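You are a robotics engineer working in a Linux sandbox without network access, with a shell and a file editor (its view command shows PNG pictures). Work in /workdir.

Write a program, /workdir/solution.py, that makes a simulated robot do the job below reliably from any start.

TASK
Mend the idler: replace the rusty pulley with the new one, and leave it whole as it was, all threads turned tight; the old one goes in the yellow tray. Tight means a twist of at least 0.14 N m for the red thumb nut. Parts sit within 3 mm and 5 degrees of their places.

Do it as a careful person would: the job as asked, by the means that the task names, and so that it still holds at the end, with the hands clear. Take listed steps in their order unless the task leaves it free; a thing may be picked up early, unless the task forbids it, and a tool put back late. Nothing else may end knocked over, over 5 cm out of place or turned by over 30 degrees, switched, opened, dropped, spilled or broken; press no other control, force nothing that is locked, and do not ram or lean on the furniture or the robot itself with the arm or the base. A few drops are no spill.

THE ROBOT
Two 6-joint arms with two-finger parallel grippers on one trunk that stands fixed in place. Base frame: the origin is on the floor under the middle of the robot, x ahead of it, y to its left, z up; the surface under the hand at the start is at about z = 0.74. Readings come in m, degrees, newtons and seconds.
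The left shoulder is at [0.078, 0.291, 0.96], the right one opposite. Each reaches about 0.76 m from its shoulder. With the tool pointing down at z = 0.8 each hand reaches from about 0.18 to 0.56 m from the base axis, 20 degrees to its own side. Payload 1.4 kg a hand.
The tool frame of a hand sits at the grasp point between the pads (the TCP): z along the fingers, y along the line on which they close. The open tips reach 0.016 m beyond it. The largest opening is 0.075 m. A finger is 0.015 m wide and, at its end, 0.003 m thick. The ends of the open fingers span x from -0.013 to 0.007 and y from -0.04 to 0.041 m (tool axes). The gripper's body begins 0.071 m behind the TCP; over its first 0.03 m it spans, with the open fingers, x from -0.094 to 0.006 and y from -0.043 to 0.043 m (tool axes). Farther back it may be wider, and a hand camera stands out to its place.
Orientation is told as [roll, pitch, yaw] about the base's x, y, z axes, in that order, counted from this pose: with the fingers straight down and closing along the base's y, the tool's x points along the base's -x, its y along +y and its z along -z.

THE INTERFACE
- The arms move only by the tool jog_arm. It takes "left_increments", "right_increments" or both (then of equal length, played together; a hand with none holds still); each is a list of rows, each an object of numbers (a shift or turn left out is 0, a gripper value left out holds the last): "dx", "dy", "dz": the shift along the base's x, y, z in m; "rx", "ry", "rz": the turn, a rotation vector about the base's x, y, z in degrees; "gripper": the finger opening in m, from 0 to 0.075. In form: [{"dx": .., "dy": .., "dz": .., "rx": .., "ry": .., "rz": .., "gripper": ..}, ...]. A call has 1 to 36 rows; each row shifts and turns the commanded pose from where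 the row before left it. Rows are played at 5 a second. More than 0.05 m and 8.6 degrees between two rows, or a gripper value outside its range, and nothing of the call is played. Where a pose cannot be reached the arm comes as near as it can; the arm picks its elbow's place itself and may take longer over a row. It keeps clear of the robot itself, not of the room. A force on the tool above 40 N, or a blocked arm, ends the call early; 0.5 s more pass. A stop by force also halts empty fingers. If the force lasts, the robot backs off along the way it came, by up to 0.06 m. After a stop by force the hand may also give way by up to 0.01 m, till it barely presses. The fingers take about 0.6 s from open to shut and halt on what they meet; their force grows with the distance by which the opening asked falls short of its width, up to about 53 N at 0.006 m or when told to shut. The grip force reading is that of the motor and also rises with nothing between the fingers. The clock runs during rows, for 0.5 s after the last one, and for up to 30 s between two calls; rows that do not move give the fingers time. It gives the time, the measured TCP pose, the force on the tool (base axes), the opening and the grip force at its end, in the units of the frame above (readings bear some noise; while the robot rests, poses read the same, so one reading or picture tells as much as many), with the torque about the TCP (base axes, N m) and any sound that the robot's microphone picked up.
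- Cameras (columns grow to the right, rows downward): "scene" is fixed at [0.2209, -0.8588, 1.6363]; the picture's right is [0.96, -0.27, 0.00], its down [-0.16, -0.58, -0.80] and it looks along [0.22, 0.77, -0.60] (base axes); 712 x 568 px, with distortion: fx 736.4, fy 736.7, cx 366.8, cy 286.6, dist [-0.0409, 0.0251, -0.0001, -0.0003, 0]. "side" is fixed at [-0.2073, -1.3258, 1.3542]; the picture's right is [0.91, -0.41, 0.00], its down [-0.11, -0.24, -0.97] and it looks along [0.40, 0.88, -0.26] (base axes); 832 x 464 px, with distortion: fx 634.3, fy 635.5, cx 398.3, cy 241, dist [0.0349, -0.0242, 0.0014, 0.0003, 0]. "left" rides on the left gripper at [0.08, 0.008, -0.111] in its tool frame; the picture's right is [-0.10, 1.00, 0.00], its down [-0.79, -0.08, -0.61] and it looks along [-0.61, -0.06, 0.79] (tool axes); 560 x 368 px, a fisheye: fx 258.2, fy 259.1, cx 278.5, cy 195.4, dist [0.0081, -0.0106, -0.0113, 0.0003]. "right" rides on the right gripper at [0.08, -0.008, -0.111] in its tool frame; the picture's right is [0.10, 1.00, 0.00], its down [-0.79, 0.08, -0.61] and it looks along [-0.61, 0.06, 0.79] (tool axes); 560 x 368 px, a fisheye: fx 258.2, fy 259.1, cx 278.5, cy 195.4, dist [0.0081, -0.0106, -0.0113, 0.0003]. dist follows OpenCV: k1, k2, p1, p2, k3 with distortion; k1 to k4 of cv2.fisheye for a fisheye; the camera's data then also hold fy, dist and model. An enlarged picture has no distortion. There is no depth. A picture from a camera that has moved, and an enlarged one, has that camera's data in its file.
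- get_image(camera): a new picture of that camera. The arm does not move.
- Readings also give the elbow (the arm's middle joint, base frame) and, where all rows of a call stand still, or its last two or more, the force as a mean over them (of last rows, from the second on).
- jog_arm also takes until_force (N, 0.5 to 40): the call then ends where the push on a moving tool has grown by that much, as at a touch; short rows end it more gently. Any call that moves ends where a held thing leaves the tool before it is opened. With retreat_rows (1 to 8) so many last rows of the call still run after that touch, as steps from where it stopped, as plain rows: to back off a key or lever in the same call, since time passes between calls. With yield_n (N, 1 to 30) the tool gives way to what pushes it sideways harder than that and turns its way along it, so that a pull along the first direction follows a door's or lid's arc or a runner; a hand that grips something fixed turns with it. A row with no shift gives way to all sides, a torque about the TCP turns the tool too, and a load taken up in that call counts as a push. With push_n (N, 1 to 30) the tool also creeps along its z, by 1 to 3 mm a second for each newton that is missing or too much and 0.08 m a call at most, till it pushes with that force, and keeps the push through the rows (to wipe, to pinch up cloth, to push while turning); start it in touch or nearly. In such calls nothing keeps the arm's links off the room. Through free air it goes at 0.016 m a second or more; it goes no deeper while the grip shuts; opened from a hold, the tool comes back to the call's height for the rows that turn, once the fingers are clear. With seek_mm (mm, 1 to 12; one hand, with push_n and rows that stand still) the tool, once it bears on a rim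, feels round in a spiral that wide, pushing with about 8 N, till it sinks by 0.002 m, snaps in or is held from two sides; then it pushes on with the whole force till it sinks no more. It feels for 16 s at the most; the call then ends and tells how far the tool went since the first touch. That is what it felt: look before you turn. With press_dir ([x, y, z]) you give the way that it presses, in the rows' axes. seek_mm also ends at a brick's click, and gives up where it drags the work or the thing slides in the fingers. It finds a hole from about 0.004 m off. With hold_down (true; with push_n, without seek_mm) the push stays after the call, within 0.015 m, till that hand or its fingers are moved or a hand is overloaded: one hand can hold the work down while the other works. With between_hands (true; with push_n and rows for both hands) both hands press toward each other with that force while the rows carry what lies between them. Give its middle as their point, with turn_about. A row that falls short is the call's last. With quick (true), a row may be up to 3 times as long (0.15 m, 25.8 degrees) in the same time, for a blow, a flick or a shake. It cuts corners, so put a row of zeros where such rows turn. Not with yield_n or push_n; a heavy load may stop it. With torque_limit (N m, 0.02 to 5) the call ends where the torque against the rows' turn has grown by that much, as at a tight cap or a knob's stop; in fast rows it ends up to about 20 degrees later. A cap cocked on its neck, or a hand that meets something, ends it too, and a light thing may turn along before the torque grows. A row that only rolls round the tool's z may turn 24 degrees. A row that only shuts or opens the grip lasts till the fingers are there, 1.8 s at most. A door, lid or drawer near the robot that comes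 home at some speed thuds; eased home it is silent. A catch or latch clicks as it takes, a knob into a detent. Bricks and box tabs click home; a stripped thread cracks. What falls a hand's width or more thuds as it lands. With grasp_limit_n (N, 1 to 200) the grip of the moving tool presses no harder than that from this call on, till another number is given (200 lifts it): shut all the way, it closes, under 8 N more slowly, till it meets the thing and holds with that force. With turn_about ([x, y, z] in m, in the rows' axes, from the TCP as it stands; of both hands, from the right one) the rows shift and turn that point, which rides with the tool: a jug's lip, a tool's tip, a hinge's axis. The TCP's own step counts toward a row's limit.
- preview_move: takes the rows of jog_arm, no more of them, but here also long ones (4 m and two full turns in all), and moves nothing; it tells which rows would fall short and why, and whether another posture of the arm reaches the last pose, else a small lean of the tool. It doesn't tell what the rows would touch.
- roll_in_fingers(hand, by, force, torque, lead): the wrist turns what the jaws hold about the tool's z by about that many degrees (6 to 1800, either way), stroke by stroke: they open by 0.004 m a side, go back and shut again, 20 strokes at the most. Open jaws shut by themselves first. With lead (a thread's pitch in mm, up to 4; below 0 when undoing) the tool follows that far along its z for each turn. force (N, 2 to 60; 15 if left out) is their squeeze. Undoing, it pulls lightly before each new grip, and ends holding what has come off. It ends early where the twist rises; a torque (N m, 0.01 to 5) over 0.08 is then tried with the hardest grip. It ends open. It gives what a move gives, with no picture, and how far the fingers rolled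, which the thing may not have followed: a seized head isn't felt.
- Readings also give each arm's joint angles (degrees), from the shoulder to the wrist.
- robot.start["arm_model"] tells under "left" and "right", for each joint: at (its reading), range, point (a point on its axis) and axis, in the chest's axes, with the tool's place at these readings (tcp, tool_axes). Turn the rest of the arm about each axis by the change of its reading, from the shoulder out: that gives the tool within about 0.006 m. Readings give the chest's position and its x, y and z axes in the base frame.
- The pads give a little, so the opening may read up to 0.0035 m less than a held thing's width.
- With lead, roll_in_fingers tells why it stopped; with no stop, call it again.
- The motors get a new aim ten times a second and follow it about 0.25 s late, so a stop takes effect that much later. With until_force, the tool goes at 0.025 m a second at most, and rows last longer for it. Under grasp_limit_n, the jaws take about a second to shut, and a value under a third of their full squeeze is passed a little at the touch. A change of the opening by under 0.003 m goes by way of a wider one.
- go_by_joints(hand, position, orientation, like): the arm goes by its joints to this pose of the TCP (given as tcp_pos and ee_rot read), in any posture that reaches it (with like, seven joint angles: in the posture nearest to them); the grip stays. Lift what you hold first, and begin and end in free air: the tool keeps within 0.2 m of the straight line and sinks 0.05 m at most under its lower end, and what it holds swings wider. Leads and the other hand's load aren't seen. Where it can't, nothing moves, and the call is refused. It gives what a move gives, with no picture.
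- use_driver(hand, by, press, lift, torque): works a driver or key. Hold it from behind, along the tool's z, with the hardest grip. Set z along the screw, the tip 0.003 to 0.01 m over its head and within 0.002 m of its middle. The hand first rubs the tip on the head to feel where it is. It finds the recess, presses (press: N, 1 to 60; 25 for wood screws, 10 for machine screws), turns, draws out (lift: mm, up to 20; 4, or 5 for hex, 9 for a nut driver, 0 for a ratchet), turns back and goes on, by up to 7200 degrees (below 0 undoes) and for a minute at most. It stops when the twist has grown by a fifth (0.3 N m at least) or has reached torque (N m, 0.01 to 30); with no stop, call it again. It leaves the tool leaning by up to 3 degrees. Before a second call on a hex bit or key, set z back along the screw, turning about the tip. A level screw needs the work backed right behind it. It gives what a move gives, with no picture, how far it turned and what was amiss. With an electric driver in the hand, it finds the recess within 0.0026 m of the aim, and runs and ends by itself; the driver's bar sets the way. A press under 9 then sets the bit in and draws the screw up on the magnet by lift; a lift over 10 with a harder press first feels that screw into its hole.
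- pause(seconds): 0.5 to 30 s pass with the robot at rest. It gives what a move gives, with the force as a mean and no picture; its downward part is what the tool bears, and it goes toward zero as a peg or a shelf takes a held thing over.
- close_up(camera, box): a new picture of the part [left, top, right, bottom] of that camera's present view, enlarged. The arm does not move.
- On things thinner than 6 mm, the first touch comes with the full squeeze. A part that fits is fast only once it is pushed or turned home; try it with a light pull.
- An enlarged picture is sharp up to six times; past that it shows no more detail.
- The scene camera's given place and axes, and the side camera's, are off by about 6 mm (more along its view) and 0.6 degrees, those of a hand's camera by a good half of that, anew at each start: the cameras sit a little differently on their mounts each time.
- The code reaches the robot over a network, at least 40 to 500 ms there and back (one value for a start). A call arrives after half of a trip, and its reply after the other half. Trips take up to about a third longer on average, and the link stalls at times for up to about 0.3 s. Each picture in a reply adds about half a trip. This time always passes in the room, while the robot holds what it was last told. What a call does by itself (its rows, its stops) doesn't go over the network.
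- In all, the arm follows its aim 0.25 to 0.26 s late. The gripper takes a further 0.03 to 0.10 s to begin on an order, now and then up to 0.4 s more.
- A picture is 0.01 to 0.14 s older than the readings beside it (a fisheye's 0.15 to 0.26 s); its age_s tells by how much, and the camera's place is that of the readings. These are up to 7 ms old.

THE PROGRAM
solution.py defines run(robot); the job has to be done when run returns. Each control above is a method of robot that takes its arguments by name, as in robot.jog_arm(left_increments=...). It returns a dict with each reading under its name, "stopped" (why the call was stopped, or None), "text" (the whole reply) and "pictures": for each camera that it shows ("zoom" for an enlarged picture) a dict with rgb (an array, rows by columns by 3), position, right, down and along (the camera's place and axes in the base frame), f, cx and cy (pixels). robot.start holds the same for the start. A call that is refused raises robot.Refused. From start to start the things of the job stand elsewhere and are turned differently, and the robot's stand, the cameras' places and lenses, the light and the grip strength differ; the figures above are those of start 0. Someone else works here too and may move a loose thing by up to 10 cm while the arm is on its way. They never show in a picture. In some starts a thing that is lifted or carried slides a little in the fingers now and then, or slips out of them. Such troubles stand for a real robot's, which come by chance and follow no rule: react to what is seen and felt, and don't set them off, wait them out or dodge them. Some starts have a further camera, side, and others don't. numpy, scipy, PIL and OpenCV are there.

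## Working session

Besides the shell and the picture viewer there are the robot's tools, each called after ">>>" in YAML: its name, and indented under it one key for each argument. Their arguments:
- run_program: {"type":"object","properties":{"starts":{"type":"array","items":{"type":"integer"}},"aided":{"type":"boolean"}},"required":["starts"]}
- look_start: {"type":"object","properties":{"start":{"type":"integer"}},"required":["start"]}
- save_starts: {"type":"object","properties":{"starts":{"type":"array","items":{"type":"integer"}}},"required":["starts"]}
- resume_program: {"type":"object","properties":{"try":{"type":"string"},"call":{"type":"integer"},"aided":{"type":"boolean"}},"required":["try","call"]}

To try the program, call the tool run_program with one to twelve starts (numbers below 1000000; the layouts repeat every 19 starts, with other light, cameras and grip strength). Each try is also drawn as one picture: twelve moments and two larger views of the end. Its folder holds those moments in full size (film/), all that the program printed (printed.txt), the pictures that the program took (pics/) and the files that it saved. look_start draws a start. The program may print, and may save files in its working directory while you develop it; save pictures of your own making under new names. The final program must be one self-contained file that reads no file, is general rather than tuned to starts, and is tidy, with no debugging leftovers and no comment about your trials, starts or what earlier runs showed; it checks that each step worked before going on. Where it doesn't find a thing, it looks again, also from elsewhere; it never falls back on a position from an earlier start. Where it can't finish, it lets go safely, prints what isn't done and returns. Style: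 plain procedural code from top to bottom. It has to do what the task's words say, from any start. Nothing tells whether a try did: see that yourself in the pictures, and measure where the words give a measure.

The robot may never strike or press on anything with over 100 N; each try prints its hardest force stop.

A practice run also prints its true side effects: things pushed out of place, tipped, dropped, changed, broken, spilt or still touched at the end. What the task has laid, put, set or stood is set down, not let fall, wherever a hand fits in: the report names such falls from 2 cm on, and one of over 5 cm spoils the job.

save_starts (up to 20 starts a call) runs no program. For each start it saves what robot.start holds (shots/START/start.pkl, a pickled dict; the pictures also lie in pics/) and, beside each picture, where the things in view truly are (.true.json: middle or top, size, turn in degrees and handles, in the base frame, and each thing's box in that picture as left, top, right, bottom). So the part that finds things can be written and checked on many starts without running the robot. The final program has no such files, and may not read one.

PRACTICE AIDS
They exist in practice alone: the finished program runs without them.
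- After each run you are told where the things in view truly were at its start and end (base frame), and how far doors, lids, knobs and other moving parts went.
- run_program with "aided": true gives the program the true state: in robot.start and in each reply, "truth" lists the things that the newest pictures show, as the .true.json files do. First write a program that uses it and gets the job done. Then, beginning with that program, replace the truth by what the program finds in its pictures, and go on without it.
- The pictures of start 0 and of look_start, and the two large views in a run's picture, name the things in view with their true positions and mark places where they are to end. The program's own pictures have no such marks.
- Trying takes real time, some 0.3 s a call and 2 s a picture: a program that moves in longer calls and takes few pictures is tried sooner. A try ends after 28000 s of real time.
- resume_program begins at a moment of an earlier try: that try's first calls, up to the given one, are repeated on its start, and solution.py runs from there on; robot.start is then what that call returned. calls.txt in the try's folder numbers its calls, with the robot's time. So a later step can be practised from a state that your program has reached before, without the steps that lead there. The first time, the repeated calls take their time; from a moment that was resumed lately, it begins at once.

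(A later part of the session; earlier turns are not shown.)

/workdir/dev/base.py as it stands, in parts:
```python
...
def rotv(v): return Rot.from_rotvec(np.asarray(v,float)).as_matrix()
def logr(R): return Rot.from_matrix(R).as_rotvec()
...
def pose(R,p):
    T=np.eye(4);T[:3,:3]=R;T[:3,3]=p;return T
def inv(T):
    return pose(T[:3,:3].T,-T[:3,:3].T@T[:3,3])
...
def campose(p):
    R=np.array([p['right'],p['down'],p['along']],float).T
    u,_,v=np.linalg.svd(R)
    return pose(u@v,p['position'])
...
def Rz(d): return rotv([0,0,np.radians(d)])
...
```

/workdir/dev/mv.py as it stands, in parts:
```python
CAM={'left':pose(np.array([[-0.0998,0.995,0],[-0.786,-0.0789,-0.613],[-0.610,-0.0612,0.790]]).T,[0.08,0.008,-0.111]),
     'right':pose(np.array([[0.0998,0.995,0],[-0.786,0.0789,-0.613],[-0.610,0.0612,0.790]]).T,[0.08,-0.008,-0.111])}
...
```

View /workdir/m1.png

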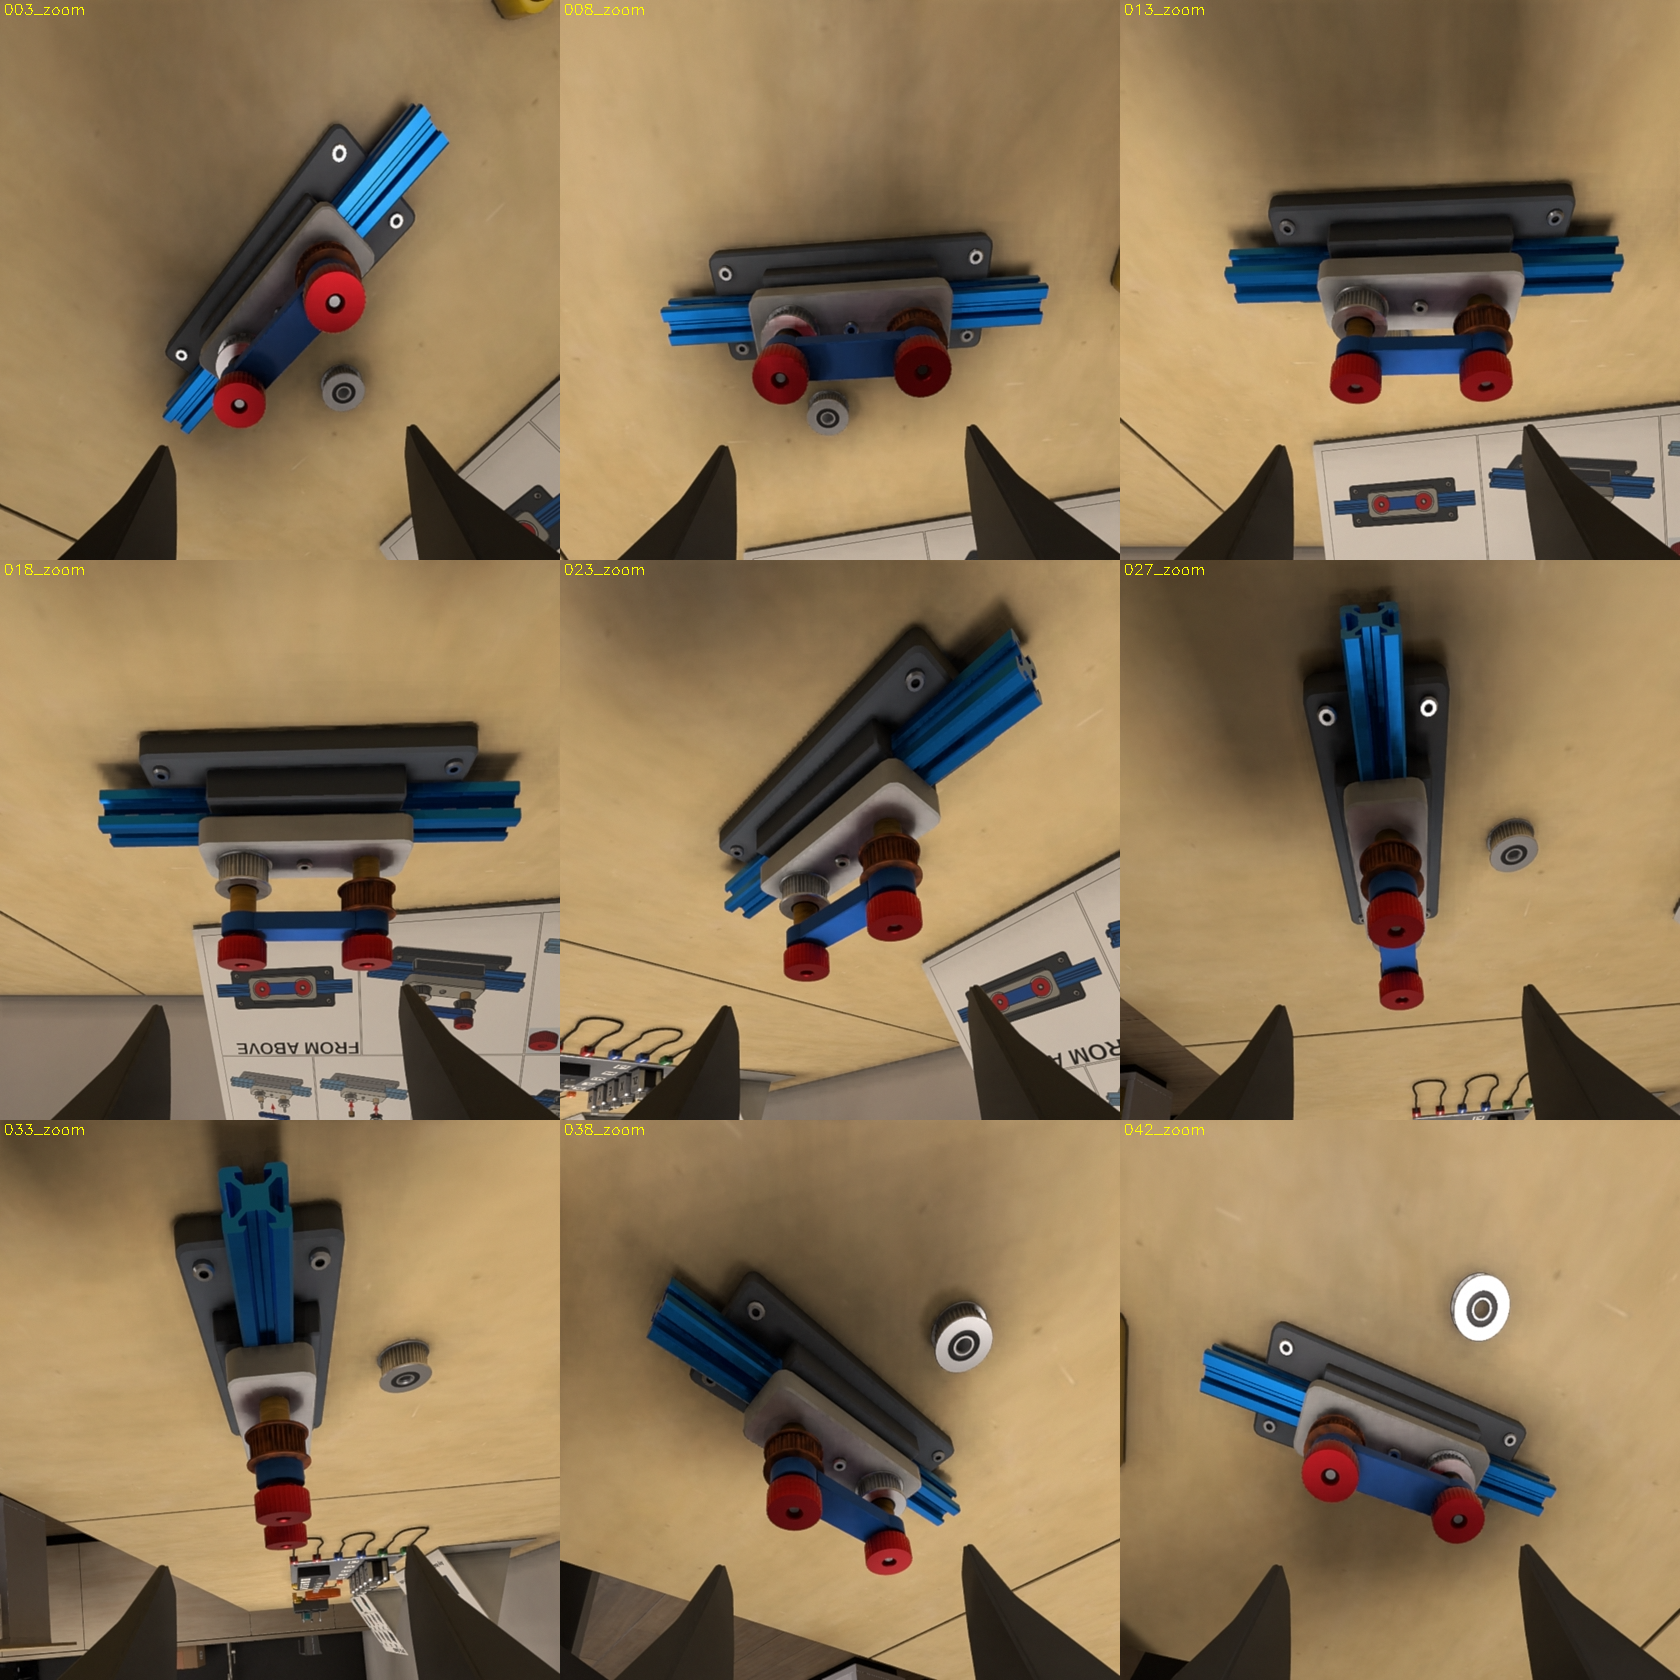

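View /workdir/m2.png

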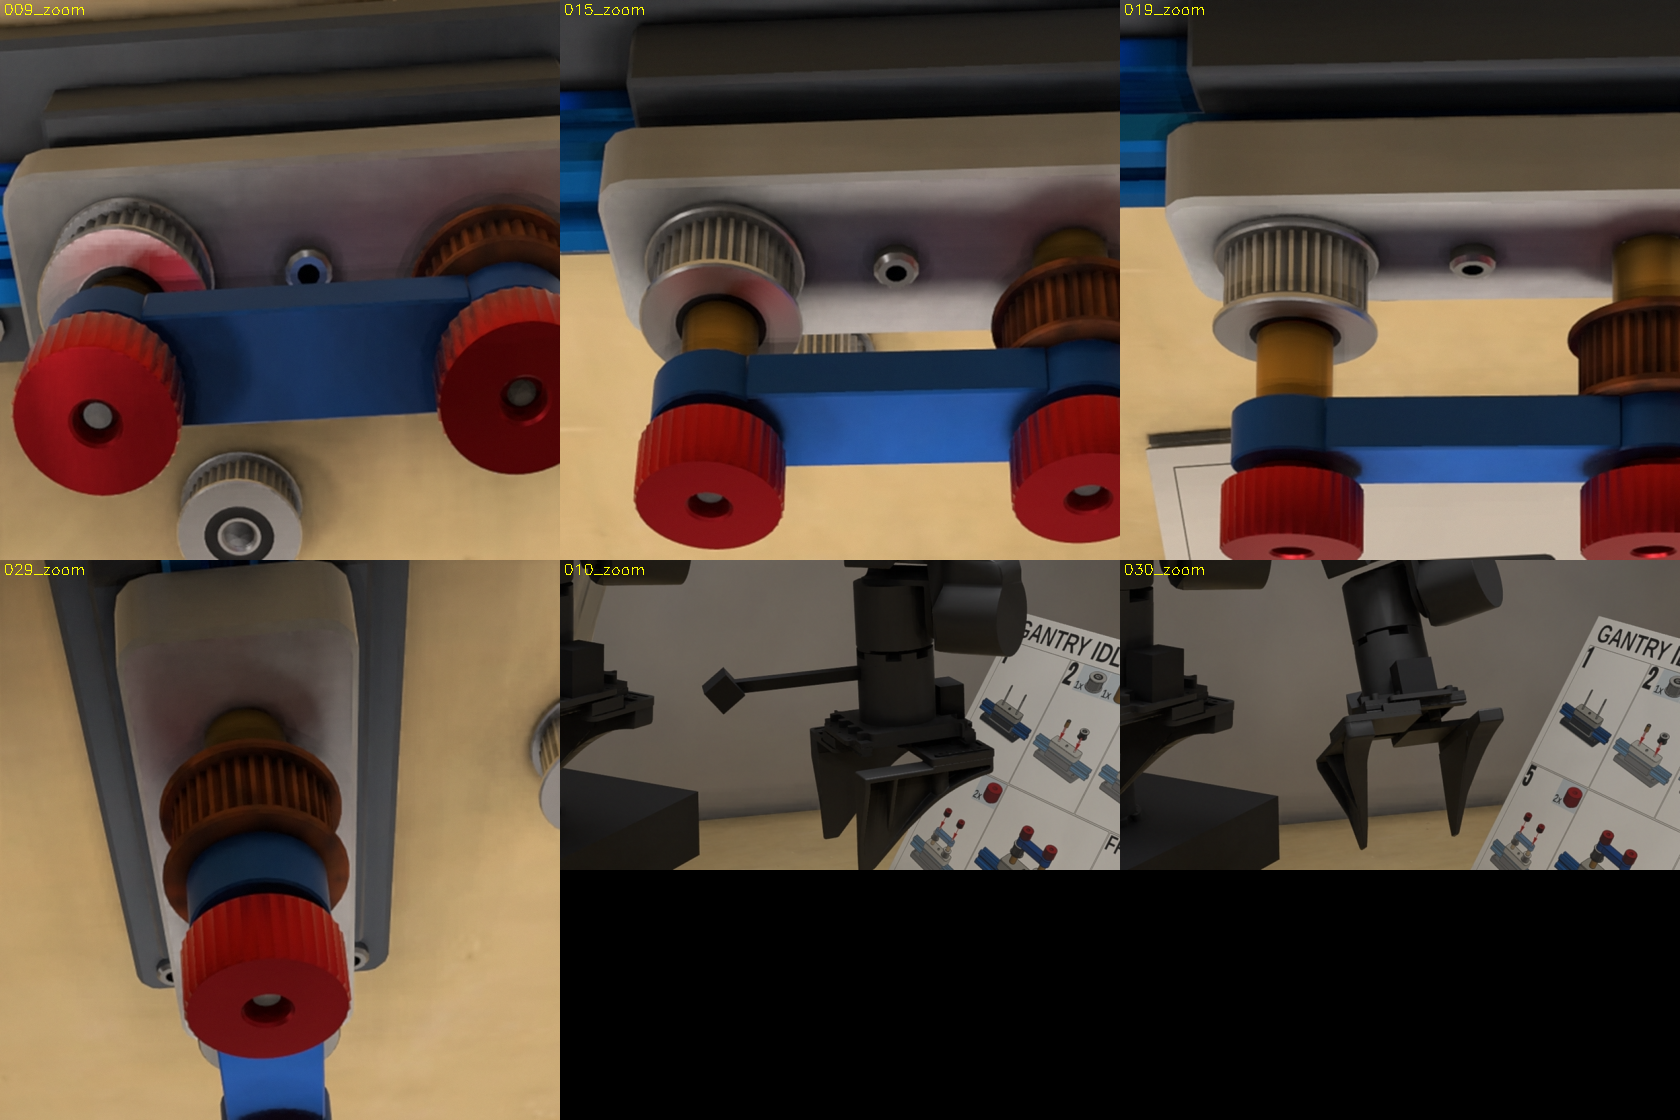

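```bash
cd /workdir/dev && cat > ba0.py <<'E'
exec(open('base.py').read());exec(open('mv.py').read())
import json
from scipy.optimize import least_squares
P='../runs/003_start14/pics/'
obs={3:{'pp':(339,153),'pm':(396,221),'mp':(181,355),'nr':(335,303),'no':(239,405)},
8:{'mp':(165,273),'pp':(416,257),'mm':(181,349),'pm':(407,336),'c':(291,330),'no':(220,380),'nr':(362,372)},
13:{'mp':(167,229),'pp':(435,218),'c':(300,308),'no':(235,387),'nr':(366,385)},
18:{'mp':(161,215),'pp':(454,208),'c':(304,306),'no':(241,404),'nr':(367,404)},
23:{'pp':(355,121),'mp':(177,292),'c':(281,302),'no':(245,409),'nr':(335,365)},
27:{'pp':(207,157),'pm':(308,148),'nr':(275,371),'no':(282,440)},
33:{'pp':(203,154),'pm':(321,142),'nr':(282,397)},
38:{'pm':(196,191),'pp':(149,262),'mm':(379,338),'c':(279,346),'nr':(234,391),'no':(328,440)},
42:{'pm':(166,228),'pp':(149,307),'mm':(390,321),'nr':(210,356),'no':(337,401)}}
I=pose(Rz(135),[0.4085,0.267,0.74])
pics={k:json.load(open(P+'%03d_zoom.json'%k)) for k in obs}
def pts(g):
    a,b,zs,zc=g
    return dict(pp=(a,b,zs),pm=(a,-b,zs),mp=(-a,b,zs),mm=(-a,-b,zs),c=(0,0,zc),nr=(.03,0,.097),no=(-.03,0,.097))
def cam(k,x):
    C=inv(I)@campose(pics[k]);return C@pose(rotv(x[3:]),x[:3])
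def res(x):
    X=pts(x[:4]);out=[]
    for i,k in enumerate(obs):
        d=x[4+6*i:10+6*i];C=cam(k,d);p=pics[k]
        for n,u in obs[k].items():
            y=(np.array(X[n])-C[:3,3])@C[:3,:3]
            out+=list(y[:2]/y[2]*p['f']+[p['cx'],p['cy']]-u)
        out+=list(d/[.02,.02,.02,.1,.1,.1])
    return out
s=least_squares(res,np.r_[.06,.02,.01,.048,np.zeros(54)])
print(s.x[:4],np.abs(s.fun).max())
for i,k in enumerate(obs):
    d=s.x[4+6*i:10+6*i];C=I@cam(k,d);Rd=campose(pics[k])
    T=C@inv(CAM['left']);Tr=Rd@inv(CAM['left'])
    print(k,'cam',(1000*(C[:3,3]-Rd[:3,3])).round(1),'tcp',(1000*(T[:3,3]-Tr[:3,3])).round(1),np.degrees(logr(C[:3,:3]@Rd[:3,:3].T)).round(2), 'tool',np.degrees(logr(Tr[:3,:3].T@T[:3,:3])).round(2))
pickle.dump({k:cam(k,s.x[4+6*i:10+6*i]) for i,k in enumerate(obs)},open('ba0.pkl','wb'))
print(pics[3])
E
python3 ba0.py
```

```text
[0.06649488 0.02137699 0.01381225 0.04800926] 1.2057220862586178
3 cam [-4.4 -9.4 -6.7] tcp [ 0.7 -2.8 -3.1] [ 1.67 -2.56  2.37] tool [-1.66 -2.58 -2.36]
8 cam [-1.  -7.4 -8.6] tcp [ 2.1 -1.9 -4.1] [ 1.63 -2.73  2.24] tool [ 0.78 -3.09 -2.23]
13 cam [ 4.5 -3.9 -1.1] tcp [ 5.4 -1.8  2.7] [-1.03 -3.29  2.1 ] tool [ 1.9  -1.61 -3.18]
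18 cam [ 6.3 -4.5  4.7] tcp [ 5.5 -3.1  6.8] [-2.92 -3.79  1.41] tool [ 2.38 -0.64 -4.33]
23 cam [ 0.5 -9.6  3.2] tcp [ 2.  -2.1  7.2] [-0.77 -1.74  3.53] tool [-1.4  -1.75 -3.33]
27 cam [-3.7 -4.   2.8] tcp [-0.2  0.4  0.9] [ 1.46 -0.27  2.02] tool [-2.08  0.82 -1.14]
33 cam [-5.8  6.5 -6.4] tcp [-4.4  7.4 -2.4] [-1.52 -0.82  0.7 ] tool [-0.2  -1.66 -0.83]
38 cam [-7.4 -3.6  6.2] tcp [-2.4  0.9 -1.7] [ 3.78 -1.31  1.69] tool [-1.91  3.78 -0.96]
42 cam [-9.6 -3.8  6. ] tcp [-1.  -0.7  0.9] [ 2.44 -2.92  2.27] tool [-2.12  3.28 -2.11]
{'position': [0.3303, 0.2763, 1.0243], 'right': [0.0982, 0.9952, -0.0041], 'down': [0.7872, -0.0752, 0.6121], 'along': [0.6089, -0.0633, -0.7908], 'f': 454.7, 'cx': 284.4, 'cy': 484.9, 'age_s': 0.192}
```

```bash
cd /workdir/dev && cat > rect.py <<'E'
exec(open('base.py').read());exec(open('mv.py').read())
import json,sys
P='../runs/003_start14/pics/'
cams=pickle.load(open('ba0.pkl','rb'))
def rect(k,kz,axis,val,ur,vr,s=7):
    C=cams[k];p=json.load(open(P+'%03d_zoom.json'%kz));im=cv2.imread(P+'%03d_zoom.png'%kz)
    u,v=np.meshgrid(np.arange(ur[0],ur[1],1/s),np.arange(vr[1],vr[0],-1/s))
    w=np.full_like(u,val)
    X={'z':np.dstack([u,v,w]),'y':np.dstack([u,w,v]),'x':np.dstack([w,u,v])}[axis]/1000
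    y=(X-C[:3,3])@C[:3,:3]
    o=cv2.remap(im,(y[...,0]/y[...,2]*p['f']+p['cx']).astype('f4'),(y[...,1]/y[...,2]*p['f']+p['cy']).astype('f4'),cv2.INTER_CUBIC)
    o=(255*(o/255.)**0.65).astype('u1')
    for a in range(ur[0],ur[1],10):
        for b in range(vr[0],vr[1],10):
            cv2.drawMarker(o,(int((a-ur[0])*s),int((vr[1]-b)*s)),(0,255,0),0,5,1)
        cv2.putText(o,str(a),(int((a-ur[0])*s),12),0,0.4,(0,255,255))
    for b in range(vr[0],vr[1],10): cv2.putText(o,str(b),(0,int((vr[1]-b)*s)),0,0.4,(0,255,255))
    return o
a=rect(18,18,'y',0,(-110,110),(0,100))
b=rect(8,8,'z',10,(-110,110),(-40,40))
c=np.hstack([rect(33,33,'x',95,(-30,40),(0,50)),rect(27,27,'x',95,(-30,40),(0,50)),rect(33,33,'x',75,(-40,40),(-10,40))])
cv2.imwrite('../m1.png',np.vstack([a,b,c]))
E
python3 rect.py
```

```text
(no output)
```

View /workdir/m1.png

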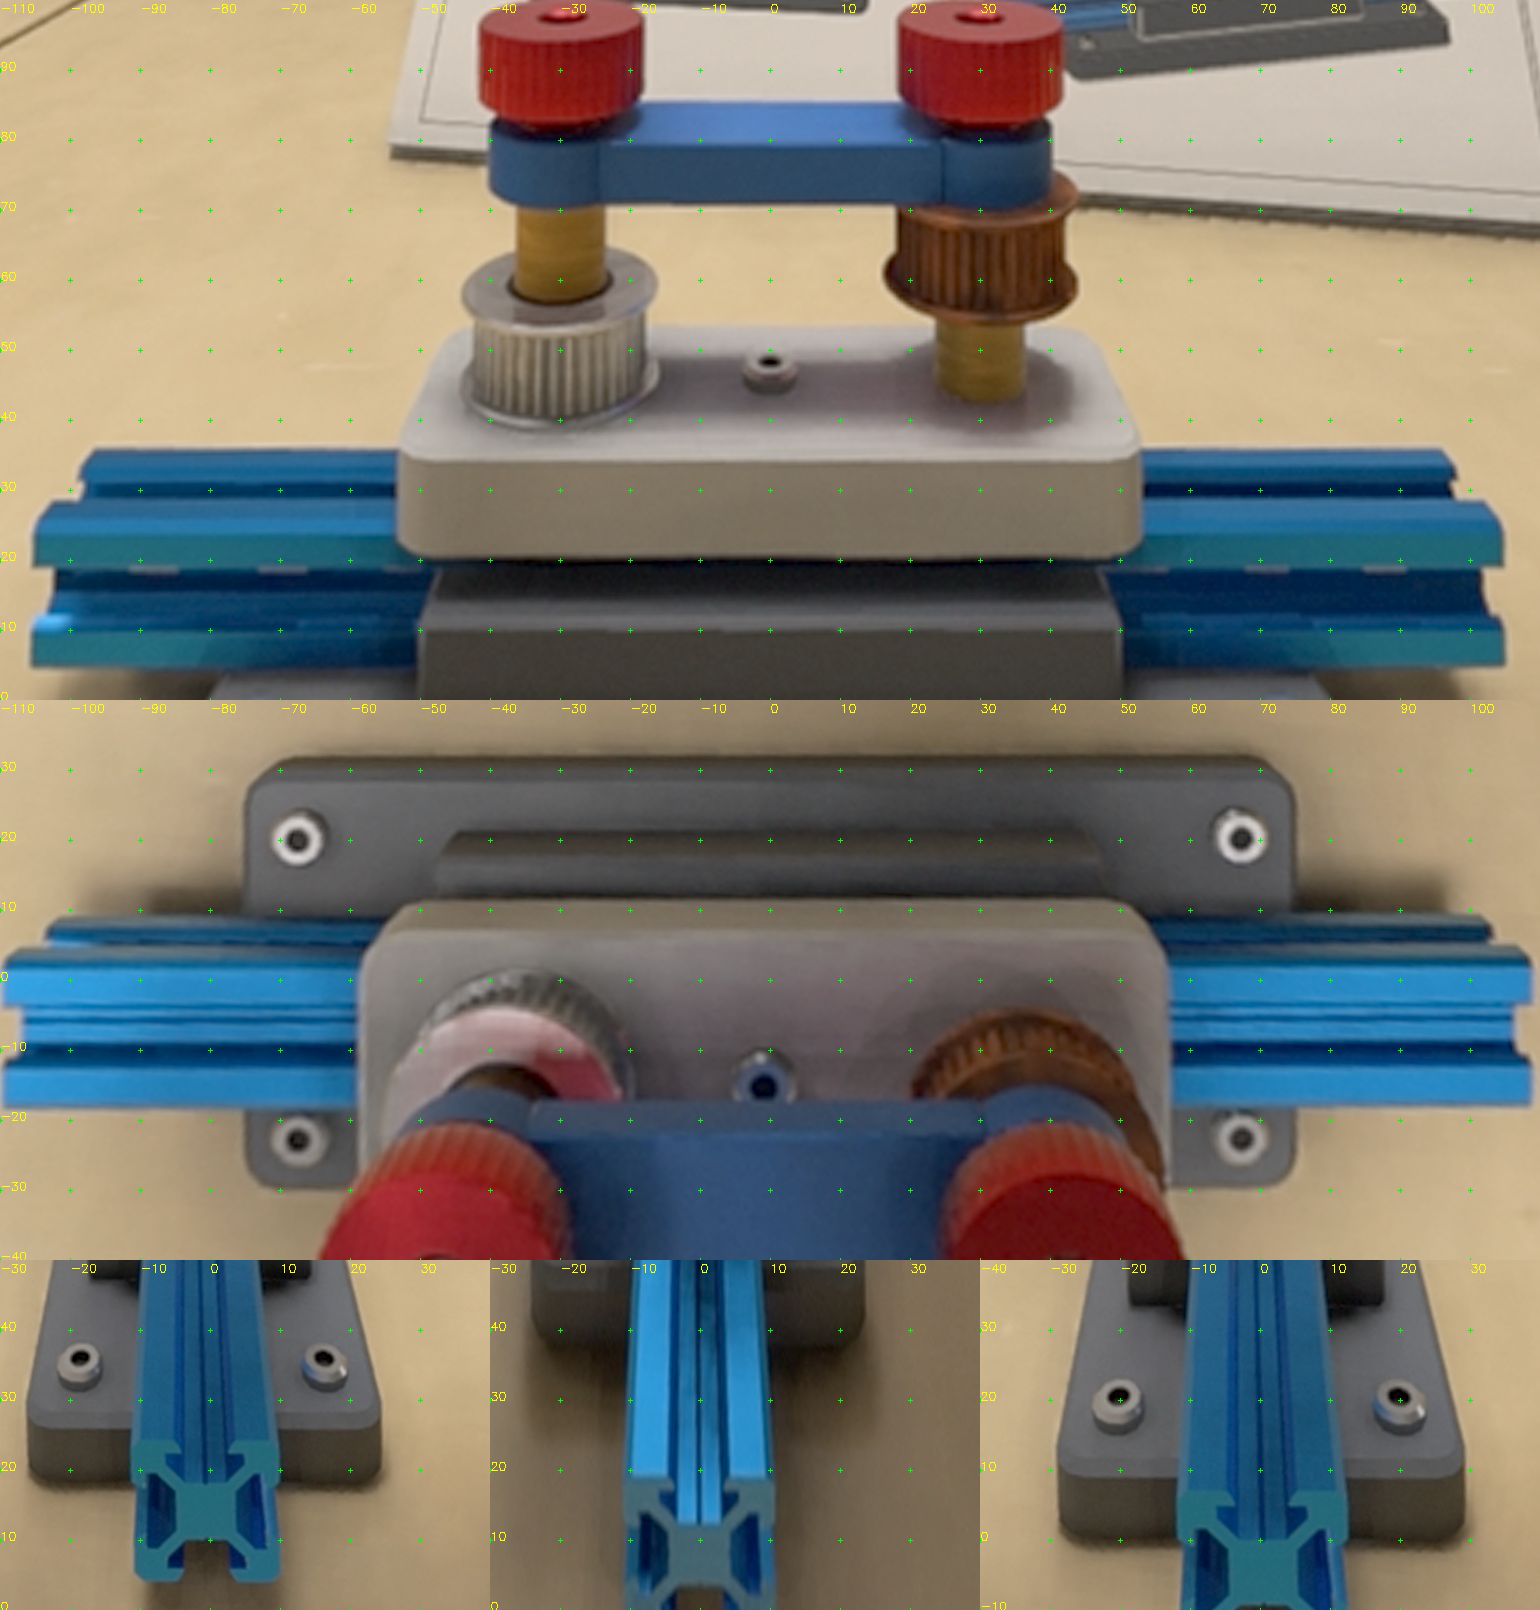

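```bash
cd /workdir/dev && cat > edg.py <<'E'
from scipy.ndimage import map_coordinates
def seg(a,b,step=0.003):
    a,b=np.array(a,float),np.array(b,float);L=np.linalg.norm(b-a);n=max(2,int(L/step))
    t=(np.arange(n)+0.5)/n
    return np.hstack([a+t[:,None]*(b-a),np.tile((b-a)/L,(n,1))])
def ring(x,y,z,r,n=24,a0=0,a1=360):
    a=np.radians(a0+(a1-a0)*(np.arange(n)+0.5)/n);c,s,o=np.cos(a),np.sin(a),np.zeros(n)
    return np.stack([x+r*c,y+r*s,z+o,-s,c,o],1)
def flanks(x,y,z0,z1,r,eye,step=0.0015):
    d=eye[:2]-[x,y];L=np.linalg.norm(d)
    if L<=r*1.05: return np.zeros((0,6))
    b=np.arctan2(d[1],d[0]);h=np.arccos(r/L)
    return np.vstack([seg([x+r*np.cos(a),y+r*np.sin(a),z0],[x+r*np.cos(a),y+r*np.sin(a),z1],step) for a in (b-h,b+h)])
def prism(x,y,z0,z1,hx,hy,r):
    a=np.radians(np.arange(16)*22.5);n=np.stack([np.cos(a),np.sin(a),0*a],1)
    d=n@[x,y,0]+np.abs(n[:,0])*(hx-r)+np.abs(n[:,1])*(hy-r)+r
    return np.vstack([np.c_[n,d],[0,0,1,z1],[0,0,-1,-z0]])
def cyl(x,y,z0,z1,r): return prism(x,y,z0,z1,r,r,r)
def hidden(X,eye,solids,margin=-0.0004):
    out=np.zeros(len(X),bool)
    for S in solids:
        a=X@S[:,:3].T-S[:,3]-margin;b=(eye-X)@S[:,:3].T
        t=-a/np.where(np.abs(b)<1e-12,1e-12,b)
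        t0=np.where(b<0,t,0).max(1).clip(0);t1=np.where(b>=0,t,1).min(1).clip(None,1)
        out|=t0<t1
    return out
def pix(p,Y): return Y[:,:2]/Y[:,2:]*p['f']+[p['cx'],p['cy']]
def find_edges(img,u,n,reach):
    s=np.arange(-reach-1,reach+1.01,0.5);t=np.stack([-n[:,1],n[:,0]],1)
    prof=0
    for k in (-1.5,0,1.5):
        g=(u[:,None]+s[None,:,None]*n[:,None]+k*t[:,None]).astype('f4')
        prof=prof+cv2.remap(img,g[...,0],g[...,1],cv2.INTER_CUBIC,borderMode=cv2.BORDER_REPLICATE)/3
    G=np.linalg.norm(prof[:,2:]-prof[:,:-2],axis=2);s=s[1:-1]
    peak=(G[:,1:-1]>=G[:,2:])&(G[:,1:-1]>G[:,:-2])
    k=(G[:,1:-1]*peak*np.exp(-0.5*(s[1:-1]/reach)**2)).argmax(1)+1;i=np.arange(len(u))
    a,b,c=G[i,k-1],G[i,k],G[i,k+1]
    off=s[k]+0.25*(a-c)/np.minimum(a-2*b+c,-1e-6)
    return off,np.where(peak[i,k-1],b,0)
def prep(rgb): return cv2.GaussianBlur(np.sqrt(rgb.astype('f4'))*16,(0,0),0.7)
E
cat > ba1.py <<'E'
exec(open('base.py').read());exec(open('mv.py').read());exec(open('edg.py').read())
import json,sys
from scipy.optimize import least_squares
P='../runs/003_start14/pics/'
cams=pickle.load(open('ba0.pkl','rb'))
g0=dict(L=100,w=10,z0=12,z1=32,bx=74,by=29,bz=12,kx=50,ky=19,k0=32,k1=46,cx=47,cy=19,cz=26,sx=66.5,sy=21.4,sz=13.8,sr=1.7,cz2=48,nr=12,n0=86,n1=97,pr=14,p0=46.5,p1=60,spr=6.4,byy=9,b0=74,b1=83,lip=4)
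def model(g,eye):
    g={k:v/1000 for k,v in g.items()};E={};add=lambda n,e:E.setdefault(n,[]).append(e)
    for s in (1,-1):
        for t in (1,-1):
            for nm,z in (('rail_lo',g['z0']),('rail_hi',g['z1'])):
                c=0.0004; zz=z+(c if nm=='rail_lo' else -c)
                add(nm+('N' if t*eye[1]>0 else 'F'),seg([s*0.053,t*(g['w']-c),zz],[s*(g['L']-.001),t*(g['w']-c),zz]))
            add('railend',seg([s*g['L'],t*0.0045,g['z1']],[s*g['L'],t*0.0095,g['z1']],0.0015))
            add('railend',seg([s*g['L'],t*g['w'],g['z1']-.001],[s*g['L'],t*g['w'],g['z1']-.005],0.0015))
            add('railend',seg([s*g['L'],t*g['w'],g['z0']+.001],[s*g['L'],t*g['w'],g['z0']+.005],0.0015))
            add('screw',ring(s*g['sx'],t*g['sy'],g['sz'],g['sr'],8))
        nf='N' if s*eye[1]>0 else 'F';ne='N' if s*eye[0]>0.06 else 'F'
        add('base_lo'+nf,seg([-.066,s*g['by'],0],[.066,s*g['by'],0]))
        add('base_hi'+nf,seg([-.066,s*g['by'],g['bz']],[.066,s*g['by'],g['bz']]))
        add('baseend_hi'+ne,seg([s*g['bx'],-.022,g['bz']],[s*g['bx'],.022,g['bz']]))
        add('blk_lo'+nf,seg([-.042,s*g['ky'],g['k0']],[.042,s*g['ky'],g['k0']]))
        add('blk_hi'+nf,seg([-.042,s*g['ky'],g['k1']],[.042,s*g['ky'],g['k1']]))
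        add('blkend_lo'+ne,seg([s*g['kx'],-.012,g['k0']],[s*g['kx'],.012,g['k0']]))
        add('blkend_hi'+ne,seg([s*g['kx'],-.012,g['k1']],[s*g['kx'],.012,g['k1']]))
        add('cheek'+nf,seg([-.042,s*g['cy'],g['cz']],[.042,s*g['cy'],g['cz']]))
        add('nut_top',ring(s*.03,0,g['n1'],g['nr']-.0003));add('nut_lo',ring(s*.03,0,g['n0'],g['nr']-.0003))
        add('nut_fl',flanks(s*.03,0,g['n0']+.001,g['n1']-.001,g['nr'],eye))
        add('br_lo'+nf,seg([-.02,s*g['byy'],g['b0']],[.02,s*g['byy'],g['b0']]))
        add('br_hi'+nf,seg([-.02,s*g['byy'],g['b1']],[.02,s*g['byy'],g['b1']]))
    add('screwc',ring(0,0,g['cz2'],g['sr'],8))
    add('pul_hi',ring(-.03,0,g['p1'],g['pr']));add('pul_lo',ring(-.03,0,g['p0'],g['pr']))
    add('spacer',flanks(-.03,0,.061,.073,g['spr'],eye));add('spacer',flanks(.03,0,.047,.059,g['spr'],eye))
    S=[prism(0,0,0,g['bz'],g['bx'],g['by'],.006),prism(0,0,g['z0'],g['z1'],g['L'],g['w'],0),prism(0,0,g['k0'],g['k1'],g['kx'],g['ky'],.006),prism(0,0,g['bz'],g['cz'],g['cx'],g['cy'],.002),
       cyl(-.03,0,.046,.06,.014),cyl(.03,0,.06,.074,.014),cyl(-.03,0,.06,.074,.0064),cyl(.03,0,.046,.06,.0064),prism(0,0,.074,.083,.04,.009,.009),cyl(.03,0,g['n0'],g['n1'],.012),cyl(-.03,0,g['n0'],g['n1'],.012)]
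    names=np.concatenate([[n]*len(e) for n in E for e in E[n]])
    return np.vstack([e for n in E for e in E[n]]),names,S
views=[(k,k) for k in cams]+[(3,4),(8,9),(13,15),(18,19),(23,24),(27,29),(33,34),(38,39),(42,44)]
pics={kz:json.load(open(P+'%03d_zoom.json'%kz)) for k,kz in views}
raw={kz:cv2.imread(P+'%03d_zoom.png'%kz) for kz in pics};imgs={k:prep(v) for k,v in raw.items()}
free=[k for k in g0 if k not in ('n1','lip','cx','z1')];keys=list(cams);g=dict(g0)
for it,reach in enumerate([4,3,3,2,2,2]):
    M=[]
    for k,kz in views:
        C=cams[k];p=pics[kz];E,names,S=model(g,C[:3,3])
        Y=(E[:,:3]-C[:3,3])@C[:3,:3];u=pix(p,Y);d=pix(p,Y+1e-4*E[:,3:]@C[:3,:3])-u;n=np.stack([d[:,1],-d[:,0]],1);n/=np.linalg.norm(n,axis=1)[:,None]
        ok=~hidden(E[:,:3],C[:3,3],S)&(u.min(1)>8)&(u.max(1)<552)
        off,st=find_edges(imgs[kz],u,n,reach*(1 if k==kz else 2));ok&=st>4
        M.append((k,kz,ok,u+off[:,None]*n,n,C[:3,3].copy(),names))
    def res(x,split=False):
        gg=dict(g);gg.update(zip(free,x));out=[];cache={}
        for k,kz,ok,u,n,eye,names in M:
            i=len(free)+6*keys.index(k);C=cams[k]@pose(rotv(x[i+3:i+6]/200),x[i:i+3]/1000)
            if k not in cache: cache[k]=model(gg,eye)[0]
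            E=cache[k]
            if len(E)!=len(ok): E=np.resize(E,(len(ok),6))
            out.append((((pix(pics[kz],(E[:,:3]-C[:3,3])@C[:3,:3])-u)*n).sum(1)[ok])*(1 if k==kz else 0.5))
        if split: return out
        return np.concatenate(out+[0.2*(x[:len(free)]-[g0[k] for k in free])])
    _seg=seg
    def seg(a,b,step=0.003,_s=_seg):
        a,b=np.array(a,float),np.array(b,float);L=np.linalg.norm(b-a);n=12 if step>0.002 else 4
        t=(np.arange(n)+0.5)/n
        return np.hstack([a+t[:,None]*(b-a),np.tile((b-a)/L,(n,1))])
    if it==0: continue
    s=least_squares(res,np.r_[[g[k] for k in free],np.zeros(6*len(keys))],loss='cauchy',f_scale=0.4,max_nfev=4)
    R=res(s.x,True)
    g.update(zip(free,s.x))
    for j,k in enumerate(keys):
        i=len(free)+6*j;cams[k]=cams[k]@pose(rotv(s.x[i+3:i+6]/200),s.x[i:i+3]/1000)
    print(it,np.median(np.abs(s.fun)))
print({k:round(float(v),2) for k,v in g.items()})
allr=np.concatenate(R);alln=np.concatenate([m[6][m[2]] for m in M])
print(' '.join('%s:%d/%.2f'%(n,(alln==n).sum(),np.median(np.abs(allr[alln==n]))) for n in sorted(set(alln))))
pickle.dump((cams,g),open('ba1.pkl','wb'))
ims=[]
for k,kz in [(8,8),(18,18),(23,23),(38,38)]:
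    C=cams[k];E,names,S=model(g,C[:3,3]);u=pix(pics[kz],(E[:,:3]-C[:3,3])@C[:3,:3])[~hidden(E[:,:3],C[:3,3],S)]
    im=cv2.resize(raw[kz],None,fx=2,fy=2,interpolation=cv2.INTER_CUBIC)
    for a in u: cv2.circle(im,tuple(((a*2+0.5)*16).astype(int)),16,(0,255,0),-1,cv2.LINE_AA,4)
    ims.append(im[200:950,130:1080])
cv2.imwrite('../m1.png',np.vstack([np.hstack(ims[:2]),np.hstack(ims[2:])]))
E
time python3 ba1.py
```

```text
1 0.6882430424754777
2 0.4345217710402187
3 0.3214554847816627
4 0.28495969919108416
5 0.26857928705322553
{'L': 99.96, 'w': 9.29, 'z0': 8.97, 'z1': 32.0, 'bx': 74.17, 'by': 29.46, 'bz': 12.99, 'kx': 50.08, 'ky': 18.04, 'k0': 32.55, 'k1': 44.68, 'cx': 47.0, 'cy': 16.73, 'cz': 25.09, 'sx': 65.99, 'sy': 21.01, 'sz': 14.45, 'sr': 1.47, 'cz2': 48.51, 'nr': 11.87, 'n0': 85.94, 'n1': 97.0, 'pr': 13.79, 'p0': 46.65, 'p1': 60.55, 'spr': 6.4, 'byy': 8.91, 'b0': 73.99, 'b1': 82.05, 'lip': 4.0}
base_hiF:49/0.22 base_hiN:127/0.46 base_loN:111/0.56 baseend_hiF:56/0.68 baseend_hiN:11/0.08 blk_hiF:77/0.34 blk_hiN:200/0.16 blk_loN:163/0.27 blkend_hiF:180/0.25 blkend_hiN:70/0.20 blkend_loF:20/0.36 blkend_loN:80/0.20 br_hiF:80/0.20 br_hiN:179/0.15 br_loN:168/0.20 cheekN:160/0.69 nut_fl:240/0.28 nut_lo:274/0.28 nut_top:650/0.25 pul_lo:92/0.50 rail_hiF:210/0.45 rail_hiN:205/0.12 rail_loN:7/5.59 railend:272/0.61 screw:198/0.15 screwc:92/0.42 spacer:55/0.29
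real	0m12.370s
user	0m13.312s
sys	0m0.224s
```

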